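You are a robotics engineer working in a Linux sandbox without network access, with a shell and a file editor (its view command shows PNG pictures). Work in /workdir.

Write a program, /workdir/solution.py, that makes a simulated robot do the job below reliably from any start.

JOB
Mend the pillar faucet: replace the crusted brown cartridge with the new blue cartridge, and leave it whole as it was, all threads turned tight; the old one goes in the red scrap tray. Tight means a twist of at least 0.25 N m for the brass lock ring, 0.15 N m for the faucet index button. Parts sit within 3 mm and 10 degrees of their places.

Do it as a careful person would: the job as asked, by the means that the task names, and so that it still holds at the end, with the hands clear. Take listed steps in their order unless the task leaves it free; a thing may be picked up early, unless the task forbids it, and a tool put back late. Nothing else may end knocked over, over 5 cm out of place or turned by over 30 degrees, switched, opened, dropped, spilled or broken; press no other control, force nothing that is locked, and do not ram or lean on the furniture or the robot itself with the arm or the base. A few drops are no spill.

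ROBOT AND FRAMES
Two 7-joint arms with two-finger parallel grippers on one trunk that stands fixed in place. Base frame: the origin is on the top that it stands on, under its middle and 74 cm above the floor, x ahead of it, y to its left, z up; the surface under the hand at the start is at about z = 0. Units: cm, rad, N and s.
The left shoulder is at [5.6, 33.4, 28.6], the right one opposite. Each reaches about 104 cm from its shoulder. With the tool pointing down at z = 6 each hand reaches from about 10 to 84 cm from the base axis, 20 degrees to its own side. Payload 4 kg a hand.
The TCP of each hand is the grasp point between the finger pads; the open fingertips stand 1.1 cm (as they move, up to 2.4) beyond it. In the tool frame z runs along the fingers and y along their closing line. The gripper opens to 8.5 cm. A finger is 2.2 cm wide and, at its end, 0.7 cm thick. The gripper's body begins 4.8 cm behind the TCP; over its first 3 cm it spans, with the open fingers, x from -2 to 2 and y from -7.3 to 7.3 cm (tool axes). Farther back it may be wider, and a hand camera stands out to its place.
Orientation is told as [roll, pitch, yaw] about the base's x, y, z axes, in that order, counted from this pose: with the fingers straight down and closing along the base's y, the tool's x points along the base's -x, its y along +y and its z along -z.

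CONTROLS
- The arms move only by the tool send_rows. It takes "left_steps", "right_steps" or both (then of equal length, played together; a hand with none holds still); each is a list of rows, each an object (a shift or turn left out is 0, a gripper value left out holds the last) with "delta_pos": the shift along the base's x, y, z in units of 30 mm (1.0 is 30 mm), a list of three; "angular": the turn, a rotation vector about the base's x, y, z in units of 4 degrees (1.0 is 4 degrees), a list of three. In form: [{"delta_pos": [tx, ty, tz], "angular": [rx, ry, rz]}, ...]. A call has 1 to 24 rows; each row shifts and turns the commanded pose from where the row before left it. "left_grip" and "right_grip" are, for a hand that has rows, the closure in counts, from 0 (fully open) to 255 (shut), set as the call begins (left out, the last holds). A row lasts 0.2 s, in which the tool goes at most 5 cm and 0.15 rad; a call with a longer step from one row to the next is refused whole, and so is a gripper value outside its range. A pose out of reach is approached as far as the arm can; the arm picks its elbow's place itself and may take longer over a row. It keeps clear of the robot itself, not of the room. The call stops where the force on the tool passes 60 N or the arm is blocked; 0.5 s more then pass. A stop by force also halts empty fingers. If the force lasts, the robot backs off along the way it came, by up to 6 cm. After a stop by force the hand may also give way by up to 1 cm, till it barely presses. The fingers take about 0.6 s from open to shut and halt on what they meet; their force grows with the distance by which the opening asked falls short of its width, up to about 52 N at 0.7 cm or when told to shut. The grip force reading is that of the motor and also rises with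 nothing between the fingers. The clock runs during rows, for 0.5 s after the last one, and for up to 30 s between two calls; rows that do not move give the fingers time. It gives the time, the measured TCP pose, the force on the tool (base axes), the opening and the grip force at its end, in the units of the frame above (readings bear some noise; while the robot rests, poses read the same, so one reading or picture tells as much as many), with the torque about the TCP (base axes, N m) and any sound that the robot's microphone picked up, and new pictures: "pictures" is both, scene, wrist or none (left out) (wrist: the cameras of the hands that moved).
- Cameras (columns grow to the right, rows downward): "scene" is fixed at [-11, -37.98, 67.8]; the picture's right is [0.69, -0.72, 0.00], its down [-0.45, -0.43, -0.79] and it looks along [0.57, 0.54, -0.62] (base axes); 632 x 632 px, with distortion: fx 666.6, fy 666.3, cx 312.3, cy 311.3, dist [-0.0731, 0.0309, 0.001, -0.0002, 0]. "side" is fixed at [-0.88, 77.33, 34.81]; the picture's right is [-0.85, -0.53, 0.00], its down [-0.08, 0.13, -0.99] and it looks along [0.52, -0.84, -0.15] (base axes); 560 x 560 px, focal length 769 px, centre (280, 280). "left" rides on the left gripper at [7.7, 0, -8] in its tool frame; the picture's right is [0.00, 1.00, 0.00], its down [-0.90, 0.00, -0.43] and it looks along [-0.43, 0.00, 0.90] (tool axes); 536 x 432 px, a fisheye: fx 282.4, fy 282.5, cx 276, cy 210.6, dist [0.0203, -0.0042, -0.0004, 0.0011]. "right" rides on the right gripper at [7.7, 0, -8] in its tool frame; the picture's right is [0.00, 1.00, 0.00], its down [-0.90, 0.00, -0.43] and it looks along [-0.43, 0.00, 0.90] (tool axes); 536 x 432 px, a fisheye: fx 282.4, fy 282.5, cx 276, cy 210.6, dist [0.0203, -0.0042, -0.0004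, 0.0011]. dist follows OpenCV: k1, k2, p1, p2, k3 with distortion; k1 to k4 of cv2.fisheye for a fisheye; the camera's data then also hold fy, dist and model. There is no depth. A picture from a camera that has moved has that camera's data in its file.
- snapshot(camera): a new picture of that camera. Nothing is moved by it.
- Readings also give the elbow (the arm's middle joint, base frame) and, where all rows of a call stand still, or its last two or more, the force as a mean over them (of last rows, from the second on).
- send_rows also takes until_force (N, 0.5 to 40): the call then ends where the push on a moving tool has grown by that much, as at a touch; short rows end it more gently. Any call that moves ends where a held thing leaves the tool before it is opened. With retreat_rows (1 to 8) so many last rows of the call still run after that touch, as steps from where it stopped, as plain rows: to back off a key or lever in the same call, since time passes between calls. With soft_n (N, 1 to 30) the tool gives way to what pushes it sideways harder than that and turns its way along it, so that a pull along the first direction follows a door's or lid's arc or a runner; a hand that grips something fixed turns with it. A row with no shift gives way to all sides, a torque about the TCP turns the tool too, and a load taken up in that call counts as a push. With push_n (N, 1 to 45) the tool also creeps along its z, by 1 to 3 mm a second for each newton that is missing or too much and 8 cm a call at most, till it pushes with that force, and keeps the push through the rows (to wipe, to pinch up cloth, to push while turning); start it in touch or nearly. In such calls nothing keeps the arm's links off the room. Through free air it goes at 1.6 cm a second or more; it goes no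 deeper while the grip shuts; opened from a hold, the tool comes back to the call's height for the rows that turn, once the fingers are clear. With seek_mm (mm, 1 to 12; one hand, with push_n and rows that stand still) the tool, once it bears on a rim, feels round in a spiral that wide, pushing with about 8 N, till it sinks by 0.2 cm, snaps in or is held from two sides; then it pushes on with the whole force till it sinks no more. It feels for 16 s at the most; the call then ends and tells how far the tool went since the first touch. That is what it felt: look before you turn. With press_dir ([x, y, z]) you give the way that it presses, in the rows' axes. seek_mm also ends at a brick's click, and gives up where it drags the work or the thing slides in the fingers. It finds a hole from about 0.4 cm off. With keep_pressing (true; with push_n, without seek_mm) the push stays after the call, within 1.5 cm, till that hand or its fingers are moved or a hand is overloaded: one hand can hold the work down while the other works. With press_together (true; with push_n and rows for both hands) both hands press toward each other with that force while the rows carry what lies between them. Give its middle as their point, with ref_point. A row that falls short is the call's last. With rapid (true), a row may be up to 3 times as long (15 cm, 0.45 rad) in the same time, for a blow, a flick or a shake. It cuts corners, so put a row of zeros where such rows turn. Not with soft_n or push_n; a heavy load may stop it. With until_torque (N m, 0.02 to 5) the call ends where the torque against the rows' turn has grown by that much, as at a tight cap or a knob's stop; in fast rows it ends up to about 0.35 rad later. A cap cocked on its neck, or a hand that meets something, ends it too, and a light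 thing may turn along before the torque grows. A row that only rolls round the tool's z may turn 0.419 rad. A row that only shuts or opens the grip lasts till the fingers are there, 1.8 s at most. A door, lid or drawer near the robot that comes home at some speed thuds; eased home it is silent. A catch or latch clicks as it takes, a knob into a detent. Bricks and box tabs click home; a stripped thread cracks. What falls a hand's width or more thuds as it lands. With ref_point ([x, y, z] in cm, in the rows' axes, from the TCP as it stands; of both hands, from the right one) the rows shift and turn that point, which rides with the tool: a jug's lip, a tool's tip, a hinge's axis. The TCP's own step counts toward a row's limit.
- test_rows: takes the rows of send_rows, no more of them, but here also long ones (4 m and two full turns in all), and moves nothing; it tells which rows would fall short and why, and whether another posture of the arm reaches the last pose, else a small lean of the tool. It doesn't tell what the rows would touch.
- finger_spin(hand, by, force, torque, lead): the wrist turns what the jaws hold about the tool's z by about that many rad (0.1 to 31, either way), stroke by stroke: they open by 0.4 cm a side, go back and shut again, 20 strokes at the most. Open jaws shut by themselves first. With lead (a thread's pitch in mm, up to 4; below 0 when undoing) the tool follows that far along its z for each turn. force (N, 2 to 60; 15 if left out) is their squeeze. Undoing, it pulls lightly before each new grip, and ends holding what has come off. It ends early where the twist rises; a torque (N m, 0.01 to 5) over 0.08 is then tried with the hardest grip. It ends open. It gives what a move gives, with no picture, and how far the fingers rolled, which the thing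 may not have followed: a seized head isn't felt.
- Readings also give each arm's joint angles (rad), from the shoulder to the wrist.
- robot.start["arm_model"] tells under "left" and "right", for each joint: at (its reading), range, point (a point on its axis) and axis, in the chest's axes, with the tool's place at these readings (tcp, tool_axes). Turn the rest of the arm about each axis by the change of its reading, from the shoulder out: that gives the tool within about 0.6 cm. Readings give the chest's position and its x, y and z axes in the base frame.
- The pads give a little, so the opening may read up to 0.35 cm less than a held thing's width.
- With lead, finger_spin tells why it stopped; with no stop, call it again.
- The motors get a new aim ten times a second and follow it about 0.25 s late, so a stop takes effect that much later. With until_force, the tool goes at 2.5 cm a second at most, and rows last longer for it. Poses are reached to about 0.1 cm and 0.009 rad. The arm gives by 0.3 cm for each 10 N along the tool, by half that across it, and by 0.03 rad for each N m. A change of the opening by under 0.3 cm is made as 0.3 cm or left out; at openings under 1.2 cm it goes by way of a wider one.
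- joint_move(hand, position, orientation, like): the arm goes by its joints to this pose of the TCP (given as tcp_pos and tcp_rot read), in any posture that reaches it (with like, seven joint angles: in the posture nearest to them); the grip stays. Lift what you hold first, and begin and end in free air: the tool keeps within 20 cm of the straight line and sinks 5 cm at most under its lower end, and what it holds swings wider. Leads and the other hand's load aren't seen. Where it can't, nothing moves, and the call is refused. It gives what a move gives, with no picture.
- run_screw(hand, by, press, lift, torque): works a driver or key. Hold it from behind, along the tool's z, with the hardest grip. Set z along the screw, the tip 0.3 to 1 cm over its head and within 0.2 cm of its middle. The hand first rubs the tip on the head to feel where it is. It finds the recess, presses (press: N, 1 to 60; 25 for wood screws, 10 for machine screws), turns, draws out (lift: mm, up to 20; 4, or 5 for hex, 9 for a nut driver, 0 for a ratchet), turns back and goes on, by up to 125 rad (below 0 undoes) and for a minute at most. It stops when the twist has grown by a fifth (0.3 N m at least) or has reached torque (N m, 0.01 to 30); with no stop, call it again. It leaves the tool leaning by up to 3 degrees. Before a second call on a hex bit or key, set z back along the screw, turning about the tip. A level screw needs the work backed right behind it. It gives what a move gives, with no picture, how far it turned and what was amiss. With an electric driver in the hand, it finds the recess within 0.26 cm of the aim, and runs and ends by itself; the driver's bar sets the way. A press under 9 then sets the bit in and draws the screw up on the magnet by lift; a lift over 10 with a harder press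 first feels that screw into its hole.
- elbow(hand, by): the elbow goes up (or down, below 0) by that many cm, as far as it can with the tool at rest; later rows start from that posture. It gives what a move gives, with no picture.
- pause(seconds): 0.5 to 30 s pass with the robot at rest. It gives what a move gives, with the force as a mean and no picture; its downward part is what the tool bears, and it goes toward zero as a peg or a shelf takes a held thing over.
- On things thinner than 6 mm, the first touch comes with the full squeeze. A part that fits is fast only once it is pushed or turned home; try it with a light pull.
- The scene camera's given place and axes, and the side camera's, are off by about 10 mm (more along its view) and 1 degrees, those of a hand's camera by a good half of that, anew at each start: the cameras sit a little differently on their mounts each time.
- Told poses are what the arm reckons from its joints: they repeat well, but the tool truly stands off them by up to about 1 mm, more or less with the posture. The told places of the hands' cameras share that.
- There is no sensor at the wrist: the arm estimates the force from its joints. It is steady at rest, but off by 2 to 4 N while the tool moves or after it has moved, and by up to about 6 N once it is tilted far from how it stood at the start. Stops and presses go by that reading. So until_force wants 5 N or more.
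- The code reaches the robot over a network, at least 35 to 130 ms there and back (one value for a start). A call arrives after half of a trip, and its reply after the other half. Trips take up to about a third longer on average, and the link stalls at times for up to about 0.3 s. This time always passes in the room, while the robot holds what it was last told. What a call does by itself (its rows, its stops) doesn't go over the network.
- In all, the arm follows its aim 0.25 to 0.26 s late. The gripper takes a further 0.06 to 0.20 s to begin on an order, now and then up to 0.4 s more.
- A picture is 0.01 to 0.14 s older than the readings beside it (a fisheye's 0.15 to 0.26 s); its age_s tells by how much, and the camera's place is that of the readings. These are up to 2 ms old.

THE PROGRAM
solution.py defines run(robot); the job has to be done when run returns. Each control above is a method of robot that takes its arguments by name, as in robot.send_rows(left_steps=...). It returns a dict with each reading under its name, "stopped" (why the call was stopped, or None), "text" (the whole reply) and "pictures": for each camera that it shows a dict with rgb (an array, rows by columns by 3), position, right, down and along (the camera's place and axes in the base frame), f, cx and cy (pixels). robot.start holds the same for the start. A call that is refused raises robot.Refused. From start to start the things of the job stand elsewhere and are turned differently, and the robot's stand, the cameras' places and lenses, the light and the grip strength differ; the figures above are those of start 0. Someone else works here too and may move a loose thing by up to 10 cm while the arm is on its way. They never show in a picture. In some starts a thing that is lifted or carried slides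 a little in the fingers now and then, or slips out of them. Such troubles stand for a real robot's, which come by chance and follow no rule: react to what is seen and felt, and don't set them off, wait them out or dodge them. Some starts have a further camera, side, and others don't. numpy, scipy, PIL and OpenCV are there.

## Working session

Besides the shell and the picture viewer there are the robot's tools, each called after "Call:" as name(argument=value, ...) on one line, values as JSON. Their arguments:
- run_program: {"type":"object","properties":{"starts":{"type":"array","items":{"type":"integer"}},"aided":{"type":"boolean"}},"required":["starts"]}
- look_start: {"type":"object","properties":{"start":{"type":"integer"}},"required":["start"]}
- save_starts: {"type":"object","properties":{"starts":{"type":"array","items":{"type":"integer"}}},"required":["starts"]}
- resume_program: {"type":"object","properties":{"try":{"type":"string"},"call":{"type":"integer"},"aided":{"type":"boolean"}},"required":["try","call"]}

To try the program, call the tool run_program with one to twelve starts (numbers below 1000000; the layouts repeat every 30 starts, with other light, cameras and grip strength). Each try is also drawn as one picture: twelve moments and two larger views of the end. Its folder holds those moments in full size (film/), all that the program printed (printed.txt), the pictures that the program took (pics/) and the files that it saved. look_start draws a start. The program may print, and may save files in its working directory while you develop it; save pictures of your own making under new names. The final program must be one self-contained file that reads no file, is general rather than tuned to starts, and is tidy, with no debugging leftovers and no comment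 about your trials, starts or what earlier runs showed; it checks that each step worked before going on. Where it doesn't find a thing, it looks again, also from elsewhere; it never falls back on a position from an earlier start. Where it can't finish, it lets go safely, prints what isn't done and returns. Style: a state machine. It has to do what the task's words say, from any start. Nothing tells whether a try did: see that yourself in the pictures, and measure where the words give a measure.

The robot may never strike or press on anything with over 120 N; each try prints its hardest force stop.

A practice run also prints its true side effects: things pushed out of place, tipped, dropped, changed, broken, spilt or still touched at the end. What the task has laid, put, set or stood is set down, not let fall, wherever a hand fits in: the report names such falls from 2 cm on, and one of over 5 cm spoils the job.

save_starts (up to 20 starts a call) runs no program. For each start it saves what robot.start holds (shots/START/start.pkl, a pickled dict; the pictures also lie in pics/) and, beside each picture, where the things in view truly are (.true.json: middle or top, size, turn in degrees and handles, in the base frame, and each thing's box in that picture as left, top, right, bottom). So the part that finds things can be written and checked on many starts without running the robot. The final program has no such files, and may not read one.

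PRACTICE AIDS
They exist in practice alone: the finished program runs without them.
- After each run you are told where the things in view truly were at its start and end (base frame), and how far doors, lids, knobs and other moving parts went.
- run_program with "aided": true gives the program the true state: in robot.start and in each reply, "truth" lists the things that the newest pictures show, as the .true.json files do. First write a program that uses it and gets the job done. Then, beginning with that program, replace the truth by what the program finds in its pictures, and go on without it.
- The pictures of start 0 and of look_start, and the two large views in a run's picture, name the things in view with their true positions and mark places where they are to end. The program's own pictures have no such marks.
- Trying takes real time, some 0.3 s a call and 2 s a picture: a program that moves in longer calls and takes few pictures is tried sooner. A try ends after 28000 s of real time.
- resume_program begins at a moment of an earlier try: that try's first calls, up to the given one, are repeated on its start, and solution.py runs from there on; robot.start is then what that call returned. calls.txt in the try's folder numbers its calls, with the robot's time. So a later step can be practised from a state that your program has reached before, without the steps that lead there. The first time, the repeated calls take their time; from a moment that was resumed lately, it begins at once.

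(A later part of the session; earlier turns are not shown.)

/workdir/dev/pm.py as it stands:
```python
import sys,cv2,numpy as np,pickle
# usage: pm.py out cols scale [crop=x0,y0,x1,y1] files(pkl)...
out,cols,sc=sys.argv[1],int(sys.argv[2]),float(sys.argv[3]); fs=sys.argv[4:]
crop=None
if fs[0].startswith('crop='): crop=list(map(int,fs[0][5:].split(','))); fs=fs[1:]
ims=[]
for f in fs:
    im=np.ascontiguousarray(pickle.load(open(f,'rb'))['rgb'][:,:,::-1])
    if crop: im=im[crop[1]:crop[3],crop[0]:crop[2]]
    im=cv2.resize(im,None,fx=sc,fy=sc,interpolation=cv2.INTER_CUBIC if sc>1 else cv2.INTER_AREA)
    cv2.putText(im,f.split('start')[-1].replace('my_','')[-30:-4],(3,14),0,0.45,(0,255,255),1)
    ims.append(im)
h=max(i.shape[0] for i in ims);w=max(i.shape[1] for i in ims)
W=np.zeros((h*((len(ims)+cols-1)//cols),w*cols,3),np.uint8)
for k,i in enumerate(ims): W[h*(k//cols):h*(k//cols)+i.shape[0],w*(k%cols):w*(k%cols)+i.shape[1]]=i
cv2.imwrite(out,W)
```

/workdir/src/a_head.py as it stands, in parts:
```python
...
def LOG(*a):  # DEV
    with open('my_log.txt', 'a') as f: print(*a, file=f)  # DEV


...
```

Call:
run_program(starts=[121,138,126,133,143,147], aided=true)

```text
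start 121: the program ran to its end; ended at 773 s after 497 calls; force stops 0; side effects: none; picture: runs/058_start121/film.png
truly, at the start (base frame, cm): pillar faucet on its stone block middle [27.2, 10.9, 5.4], turned -92.0 degrees; new blue cartridge middle [22.6, 31.0, 4.8], turned 138.0 degrees; cross handle middle [27.2, 8.9, 12.8], turned -92.0 degrees; faucet bell shroud middle [27.2, 8.9, 10.3], turned -92.0 degrees; faucet index button middle [27.2, 8.9, 14.4], turned -92.0 degrees; red scrap tray top [29.5, -5.0, 1.2], turned -87.0 degrees; red scrap tray middle [29.5, -5.0, 2.0], turned -87.0 degrees; left sliding door middle [80.0, 17.0, 29.5], slid to 51.9 (shut 0.0, open 51.9); faucet leaflet middle [61.5, 2.4, 13.3], turned -89.0 degrees; grey work board middle [32.0, 12.1, 0.4], turned -87.0 degrees
truly, at the end (base frame, cm): pillar faucet on its stone block middle [27.3, 10.9, 5.4], turned -92.0 degrees; new blue cartridge middle [22.6, 31.0, 4.8], turned 138.0 degrees; cross handle middle [26.1, -3.9, 2.1], turned -64.0 degrees; faucet bell shroud middle [27.2, 8.9, 10.3], turned -92.0 degrees; faucet index button middle [38.3, 6.1, 1.5], turned -107.0 degrees; crusted brown cartridge middle [27.2, 8.9, 10.7], turned -92.0 degrees; red scrap tray top [29.5, -5.0, 1.2], turned -87.0 degrees; red scrap tray middle [29.5, -5.0, 2.0], turned -87.0 degrees; grey work board middle [32.0, 12.1, 0.4], turned -87.0 degrees; faucet leaflet middle [61.5, 2.4, 13.3], turned -89.0 degrees
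truly, parts that move: left sliding door slides from 0 (shut) to 519 (open) mm: 519 at the start, 519 to 519 on the way, 519 at the end
drop button [22.8  1.1] -1.13 floor 0.8
drop handle [26.  -3.8] -0.38 floor 1.2
!! PICK handle the fingers do not get round the cross h
!! PICK handle the fingers do not get round the cross h
!! PICK handle the fingers do not get round the cross h
!! PICK handle the fingers do not get round the cross h
!! PICK handle the fingers do not get round the cross h
!! PICK handle the fingers do not get round the cross h
!! PICK handle the fingers do not get round the cross h
!! PICK handle the fingers do not get round the cross h
Stopped because the fingers do not get round the cross handle. Not done: take off the cross handle, take off the bell shroud, take off the lock ring, take off the old cartridge, fit the new cartridge, fit the lock ring, fit the bell shroud, fit the cross handle, fit the index button.

start 138: the program ran to its end; ended at 598 s after 361 calls; force stops 0; side effects: none; picture: runs/058_start138/film.png
truly, at the start (base frame, cm): pillar faucet on its stone block middle [31.4, 8.3, 5.4], turned -82.0 degrees; new blue cartridge middle [26.5, 31.2, 4.8], turned 10.0 degrees; cross handle middle [31.7, 6.3, 12.8], turned -82.0 degrees; faucet bell shroud middle [31.7, 6.3, 10.3], turned -82.0 degrees; faucet index button middle [31.7, 6.3, 14.4], turned -82.0 degrees; red scrap tray top [28.9, -8.5, 1.2], turned -93.0 degrees; faucet leaflet middle [60.6, 15.1, 13.3], turned -94.0 degrees; red scrap tray middle [28.9, -8.5, 2.0], turned -93.0 degrees; grey work board middle [33.2, 8.4, 0.4], turned -93.0 degrees; left sliding door middle [80.0, 17.0, 29.5], slid to 51.9 (shut 0.0, open 51.9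)
truly, at the end (base frame, cm): pillar faucet on its stone block middle [31.5, 8.3, 5.4], turned -82.0 degrees; new blue cartridge middle [26.5, 31.2, 4.8], turned 10.0 degrees; cross handle middle [42.5, 18.2, 1.7], turned -45.0 degrees; brass lock ring middle [42.2, -4.5, 1.7], turned -2.0 degrees; faucet bell shroud middle [35.3, 23.3, 2.3], turned -103.0 degrees; faucet index button middle [43.2, 9.2, 1.5], turned -16.0 degrees; crusted brown cartridge middle [31.8, 6.4, 10.8], turned -81.0 degrees; red scrap tray top [28.9, -8.4, 1.2], turned -93.0 degrees; grey work board middle [33.2, 8.4, 0.4], turned -93.0 degrees; red scrap tray middle [28.9, -8.4, 2.0], turned -93.0 degrees; faucet leaflet middle [60.6, 15.1, 13.3], turned -94.0 degrees
truly, parts that move: left sliding door slides from 0 (shut) to 519 (open) mm: 519 at the start, 519 to 519 on the way, 519 at the end
drop button [26.2 17.8] -0.53 floor 0.8
drop handle [44.3 13.5] -1.15 floor 0.8
drop shroud [44.5 13. ] -1.58 floor 0.8
drop ring [44.3 13.3] -1.19 floor 0.8

start 126: the program ran to its end; ended at 628 s after 373 calls; force stops 0; side effects: none; picture: runs/058_start126/film.png
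truly, at the start (base frame, cm): pillar faucet on its stone block middle [31.4, 12.3, 5.4], turned -92.0 degrees; new blue cartridge middle [23.6, 29.7, 4.8], turned 70.0 degrees; cross handle middle [31.4, 10.3, 12.8], turned -92.0 degrees; faucet bell shroud middle [31.4, 10.3, 10.3], turned -92.0 degrees; faucet index button middle [31.4, 10.3, 14.4], turned -92.0 degrees; red scrap tray top [30.0, -6.6, 1.2], turned -85.0 degrees; faucet leaflet middle [60.9, 16.6, 13.3], turned -93.0 degrees; red scrap tray middle [30.0, -6.6, 2.0], turned -85.0 degrees; left sliding door middle [80.0, 17.0, 29.5], slid to 51.9 (shut 0.0, open 51.9); grey work board middle [32.0, 10.6, 0.4], turned -85.0 degrees
truly, at the end (base frame, cm): pillar faucet on its stone block middle [31.5, 12.3, 5.4], turned -92.0 degrees; new blue cartridge middle [23.7, 29.6, 4.8], turned 70.0 degrees; cross handle middle [43.3, -12.0, 1.7], turned -74.0 degrees; brass lock ring middle [41.2, -3.8, 1.7], turned -140.0 degrees; faucet bell shroud middle [33.4, 25.7, 2.3], turned -124.0 degrees; faucet index button middle [42.8, 3.0, 1.5], turned 162.0 degrees; crusted brown cartridge middle [31.4, 10.3, 10.8], turned -92.0 degrees; red scrap tray top [30.0, -6.6, 1.2], turned -85.0 degrees; grey work board middle [32.0, 10.6, 0.4], turned -85.0 degrees; red scrap tray middle [30.0, -6.6, 2.0], turned -85.0 degrees; faucet leaflet middle [60.9, 16.6, 13.3], turned -93.0 degrees
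truly, parts that move: left sliding door slides from 0 (shut) to 519 (open) mm: 519 at the start, 519 to 519 on the way, 519 at the end
drop button [28.1  2.5] -1.21 floor 0.8
drop handle [43.7  7.4] -1.07 floor 0.8
drop shroud [44.9 -6.1] -1.87 floor 0.8
drop ring [44.9 -6.3] -1.58 floor 0.8

start 133: the program ran to its end; ended at 604 s after 359 calls; force stops 0; side effects: none; picture: runs/058_start133/film.png
truly, at the start (base frame, cm): pillar faucet on its stone block middle [18.9, -0.8, 5.4], turned -83.0 degrees; new blue cartridge middle [16.7, 12.0, 4.8], turned 38.0 degrees; cross handle middle [19.1, -2.7, 12.8], turned -83.0 degrees; faucet bell shroud middle [19.1, -2.7, 10.3], turned -83.0 degrees; faucet index button middle [19.1, -2.7, 14.4], turned -83.0 degrees; red scrap tray top [21.0, -17.7, 1.2], turned -87.0 degrees; left sliding door middle [70.0, 2.0, 29.5], slid to 51.9 (shut 0.0, open 51.9); faucet leaflet middle [51.1, -9.3, 13.3], turned -91.0 degrees; red scrap tray middle [21.0, -17.7, 2.0], turned -87.0 degrees; grey work board middle [23.7, -0.6, 0.4], turned -87.0 degrees
truly, at the end (base frame, cm): pillar faucet on its stone block middle [18.9, -0.9, 5.4], turned -85.0 degrees; new blue cartridge middle [16.6, 12.0, 4.8], turned 38.0 degrees; cross handle middle [32.9, -9.0, 1.7], turned 110.0 degrees; brass lock ring middle [26.1, 14.3, 1.7], turned -76.0 degrees; faucet bell shroud middle [30.5, 5.7, 2.3], turned -145.0 degrees; faucet index button middle [30.1, -0.7, 1.5], turned 14.0 degrees; crusted brown cartridge middle [19.0, -2.9, 10.8], turned -85.0 degrees; red scrap tray top [21.0, -17.7, 1.2], turned -87.0 degrees; grey work board middle [23.7, -0.6, 0.4], turned -87.0 degrees; red scrap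 tray middle [21.0, -17.7, 2.0], turned -87.0 degrees; faucet leaflet middle [51.1, -9.3, 13.3], turned -91.0 degrees
truly, parts that move: left sliding door slides from 0 (shut) to 519 (open) mm: 519 at the start, 519 to 519 on the way, 519 at the end
drop button [21.9  9.8] -1.24 floor 0.8
drop handle [21.3 11.5] -0.58 floor 0.8
drop shroud [34.8 -3.6] -1.42 floor 0.8
drop ring [35.4 -4.3] -1.47 floor 0.8

start 143: the program ran to its end; ended at 501 s after 328 calls; force stops 0; side effects: none; picture: runs/058_start143/film.png
truly, at the start (base frame, cm): pillar faucet on its stone block middle [32.3, 7.3, 5.4], turned -89.0 degrees; new blue cartridge middle [21.1, 22.4, 4.8], turned -101.0 degrees; cross handle middle [32.3, 5.3, 12.8], turned -89.0 degrees; faucet bell shroud middle [32.3, 5.3, 10.3], turned -89.0 degrees; faucet index button middle [32.3, 5.3, 14.4], turned -89.0 degrees; red scrap tray top [29.4, -8.5, 1.2], turned -91.0 degrees; red scrap tray middle [29.4, -8.5, 2.0], turned -91.0 degrees; faucet leaflet middle [59.4, 6.1, 13.3], turned -91.0 degrees; grey work board middle [33.2, 8.4, 0.4], turned -91.0 degrees; left sliding door middle [80.0, 17.0, 29.5], slid to 51.9 (shut 0.0, open 51.9)
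truly, at the end (base frame, cm): pillar faucet on its stone block middle [32.4, 7.2, 5.4], turned -89.0 degrees; new blue cartridge middle [21.1, 22.4, 4.8], turned -101.0 degrees; cross handle middle [32.8, 21.8, 1.7], turned -110.0 degrees; brass lock ring middle [32.4, 5.2, 9.9], turned -89.0 degrees; faucet bell shroud middle [28.8, 19.8, 2.3], turned -106.0 degrees; faucet index button middle [42.2, -4.1, 1.5], turned 143.0 degrees; crusted brown cartridge middle [32.4, 5.2, 10.7], turned -89.0 degrees; red scrap tray top [29.5, -8.9, 1.2], turned -89.0 degrees; grey work board middle [33.3, 8.4, 0.4], turned -91.0 degrees; faucet leaflet middle [59.4, 6.1, 13.3], turned -91.0 degrees; red scrap tray middle [29.5, -8.9, 2.0], turned -89.0 degrees
truly, parts that move: left sliding door slides from 0 (shut) to 519 (open) mm: 519 at the start, 519 to 519 on the way, 519 at the end
drop button [24.8 -1. ] -0.51 floor 0.8
!! PICK button the fingers do not get round the index b
drop handle [43.6  0. ] -0.73 floor 0.8
drop shroud [28. 19.] -1.05 floor 0.8
!! PUT_AWAY shroud there is no free place on the board
!! PUT_AWAY shroud there is no free place on the board
!! PUT_AWAY shroud there is no free place on the board
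!! PUT_AWAY shroud there is no free place on the board
!! PUT_AWAY shroud there is no free place on the board
!! PUT_AWAY shroud there is no free place on the board
!! PUT_AWAY shroud there is no free place on the board
Stopped because there is no free place on the board. Not done: take off the bell shroud, take off the lock ring, take off the old cartridge, fit the new cartridge, fit the lock ring, fit the bell shroud, fit the cross handle, fit the index button.

start 147: the program ran to its end; ended at 598 s after 357 calls; force stops 0; side effects: none; picture: runs/058_start147/film.png
truly, at the start (base frame, cm): pillar faucet on its stone block middle [27.3, 6.7, 5.4], turned -95.0 degrees; new blue cartridge middle [24.4, 22.0, 4.8], turned 11.0 degrees; cross handle middle [27.1, 4.7, 12.8], turned -95.0 degrees; faucet bell shroud middle [27.1, 4.7, 10.3], turned -95.0 degrees; faucet index button middle [27.1, 4.7, 14.4], turned -95.0 degrees; red scrap tray top [24.4, -9.1, 1.2], turned -93.0 degrees; red scrap tray middle [24.4, -9.1, 2.0], turned -93.0 degrees; faucet leaflet middle [55.7, 6.4, 13.3], turned -88.0 degrees; grey work board middle [28.8, 7.7, 0.4], turned -93.0 degrees; left sliding door middle [75.0, 12.0, 29.5], slid to 51.9 (shut 0.0, open 51.9)
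truly, at the end (base frame, cm): pillar faucet on its stone block middle [27.3, 6.6, 5.4], turned -95.0 degrees; new blue cartridge middle [24.4, 22.0, 4.8], turned 11.0 degrees; cross handle middle [34.8, 21.6, 1.7], turned -116.0 degrees; brass lock ring middle [36.6, -16.0, 1.7], turned -42.0 degrees; faucet bell shroud middle [38.3, -5.2, 2.3], turned -33.0 degrees; faucet index button middle [38.7, 7.5, 1.5], turned -85.0 degrees; crusted brown cartridge middle [27.2, 4.7, 10.8], turned -95.0 degrees; red scrap tray top [24.4, -9.1, 1.2], turned -93.0 degrees; grey work board middle [28.8, 7.7, 0.4], turned -93.0 degrees; red scrap tray middle [24.4, -9.1, 2.0], turned -93.0 degrees; faucet leaflet middle [55.7, 6.4, 13.3], turned -88.0 degrees
truly, parts that move: left sliding door slides from 0 (shut) to 519 (open) mm: 519 at the start, 519 to 519 on the way, 519 at the end
drop button [18.8 -1.3] -0.59 floor 0.8
drop handle [39.9 11.7] -1.11 floor 0.8
drop shroud [39.9 11.5] -1.27 floor 0.8
drop ring [39.6 11. ] -0.91 floor 0.8
```

```bash
cd /workdir; grep -n "   narrow" runs/058_start*/my_log.txt | cut -d/ -f2- | sed 's/my_log.txt//' | cut -c1-90; echo; awk '/DROP shroud/{p=1} p' runs/058_start143/my_log.txt | grep -v "find \|look \|agree" | sed 's/ Tz.*j7/ j7/' | tail -42 | head -26 | cut -c1-170; grep "   faucet\|find tray\|find board\|   seen" runs/058_start143/my_log.txt | tail -14
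```

```text
058_start121/:159:   narrow [ 0.2 -0.6] -1.31 0.0 0.1
058_start121/:271:   narrow [ 0. -0.] -1.31 0.0 -0.32
058_start121/:342:   narrow [ 0.5 -0.3] -0.52 0.0 -0.16
058_start121/:408:   narrow [-0. -0.] -1.83 0.0 -0.42
058_start121/:482:   narrow [-0.  0.] -4.45 0.0 -0.31
058_start121/:554:   narrow [ 0.5 -0.3] -3.67 0.0 -0.18
058_start121/:627:   narrow [-0. -0.] -2.36 0.0 -0.59
058_start121/:698:   narrow [0. 0.] 0.26 0.0 -0.69
058_start121/:768:   narrow [-0. -0.] -2.88 0.0 -0.68
058_start126/:159:   narrow [ 0.2 -0.6] -4.45 0.0 0.22
058_start126/:274:   narrow [-0.4  0.4] -0.79 0.45 0.09
058_start126/:401:   narrow [-0.4  0.4] -0.79 0.0 -0.9
058_start126/:551:   narrow [-0.4  0.4] -0.79 0.0 -0.65
058_start133/:154:   narrow [ 0. -0.] -1.31 0.0 -0.45
058_start133/:260:   narrow [0.4 0.4] -2.36 0.0 0.12
058_start133/:385:   narrow [-0.4  0.4] -0.79 0.0 -0.05
058_start133/:535:   narrow [0.6 0. ] 0.0 0.0 -0.87
058_start138/:159:   narrow [-0.2  0.6] -1.31 0.0 0.78
058_start138/:269:   narrow [-0.4  0.4] -0.79 0.25 0.34
058_start138/:393:   narrow [-0.4  0.4] -0.79 0.0 -0.17
058_start138/:537:   narrow [ 0. -0.] -0.79 0.0 -0.34
058_start143/:157:   narrow [0. 0.] 0.0 0.0 -0.38
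058_start143/:230:   narrow [-0.  0.] -3.14 0.0 0.01
058_start143/:340:   narrow [ 0. -0.] -0.79 0.0 -0.5
058_start143/:470:   narrow [-0. -0.] -2.09 0.45 0.53
058_start147/:155:   narrow [-0.5  0.3] -0.52 0.0 0.13
058_start147/:263:   narrow [0.6 0.2] 0.26 0.0 0.28
058_start147/:388:   narrow [-0.4  0.4] -0.79 0.0 0.14
058_start147/:534:   narrow [-0.3  0.5] -1.05 0.45 0.72

== recover_shroud
[471.2] r n=3 d=[0.0 0.0 0.0] w=0.00 o=None: p=[28.81 19.8 18.11] rot=[-0.003 -0.431 -2.105] F=[-0.2 -0.8 -0.8] j7=-0.098 e=[22 2 44]
     T faucet bell shroud [28.2, 18.9, 16.9] -108.0 tilt 1
[472.7] r n=1 d=[0.0 0.0 1.38] w=0.00 o=None: p=[28.84 19.63 19.67] rot=[0.002 -0.412 -2.107] F=[-0.8 0.0 -0.9] j7=-0.073 e=[22 2 46]
== put_away_shroud
!! PUT_AWAY shroud there is no free place on the board
== recover_shroud
[474.0] r n=3 d=[0.0 0.0 0.0] w=0.00 o=None: p=[28.84 19.63 19.64] rot=[0.002 -0.412 -2.105] F=[-0.9 0.0 -0.9] j7=-0.073 e=[22 2 46]
     T faucet bell shroud [28.3, 18.8, 18.5] -108.0 tilt 2
[475.0] r n=1 d=[0.0 0.0 0.0] w=-0.00 o=None: p=[28.84 19.63 19.65] rot=[0.002 -0.412 -2.105] F=[-0.9 -0.2 -1.0] j7=-0.073 e=[22 2 46]
== put_away_shroud
!! PUT_AWAY shroud there is no free place on the board
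== recover_shroud
[476.3] r n=3 d=[0.0 0.0 0.0] w=0.00 o=None: p=[28.84 19.63 19.65] rot=[0.002 -0.412 -2.105] F=[-0.9 0.0 -1.0] j7=-0.073 e=[22 2 46]
[477.6] r n=1 d=[0.0 0.0 0.0] w=-0.00 o=None: p=[28.87 19.64 19.65] rot=[-0.007 -0.412 -2.11] F=[0.2 -1.2 -0.5] j7=-0.19 e=[25 1 46]
== put_away_shroud
!! PUT_AWAY shroud there is no free place on the board
== recover_shroud
[478.9] r n=3 d=[0.0 0.0 0.0] w=0.00 o=None: p=[28.88 19.64 19.68] rot=[-0.007 -0.412 -2.11] F=[0.2 -1.0 -0.5] j7=-0.19 e=[25 1 46]
[479.7] r n=1 d=[0.0 0.0 0.0] w=0.00 o=None: p=[28.88 19.64 19.67] rot=[-0.007 -0.412 -2.11] F=[0.2 -1.0 -0.5] j7=-0.19 e=[25 1 46]
== put_away_shroud
!! PUT_AWAY shroud there is no free place on the board
== recover_shroud
[480.8] r n=3 d=[0.0 0.0 0.0] w=0.00 o=None: p=[28.88 19.64 19.67] rot=[-0.007 -0.412 -2.11] F=[0.3 -1.0 -0.4] j7=-0.19 e=[25 1 46]
[481.6] r n=1 d=[0.0 0.0 0.0] w=0.00 o=None: p=[28.87 19.64 19.67] rot=[0.004 -0.412 -2.105] F=[-0.5 -0.7 -0.6] j7=-0.183 e=[24 1 45]
== put_away_shroud
     find tray [29.85 -9.1 ] 1.59 fit 0.58 NO
   seen button [42.27 -4.2 ] -0.0
   faucet [32.43  5.19] -88.5
     find tray [29.55 -8.5 ] 1.59 fit 0.78 
     find tray [29.91 -8.7 ] 1.6 fit 0.90 
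   seen handle [43.5  0. ] -194.4
   seen handle [ 4.351e+01 -3.000e-02] -194.2
     find tray [29.65 -6.14] 1.54 fit 0.23 NO
   seen handle [32.88 21.72] -195.9
   faucet [32.45  5.21] -88.4
     find tray [29.65 -8.54] 1.6 fit 0.90 
     find tray [29.31 -8.39] 1.54 fit 0.59 NO
   seen shroud [28.06 19.08] -180.0
   seen shroud [28.17 19.12] -180.0
```

```bash
cd /workdir && ls runs/058_start121/my_*recover_handle* | head -12; python3 dev/pm.py v/f121.png 3 1.0 $(ls runs/058_start121/my_*recover_handle* | sed -n '2,7p')
```

```text
runs/058_start121/my_018_recover_handle.pkl
runs/058_start121/my_027_recover_handle.pkl
runs/058_start121/my_036_recover_handle.pkl
runs/058_start121/my_044_recover_handle.pkl
runs/058_start121/my_053_recover_handle.pkl
runs/058_start121/my_062_recover_handle.pkl
runs/058_start121/my_071_recover_handle.pkl
runs/058_start121/my_080_recover_handle.pkl
```

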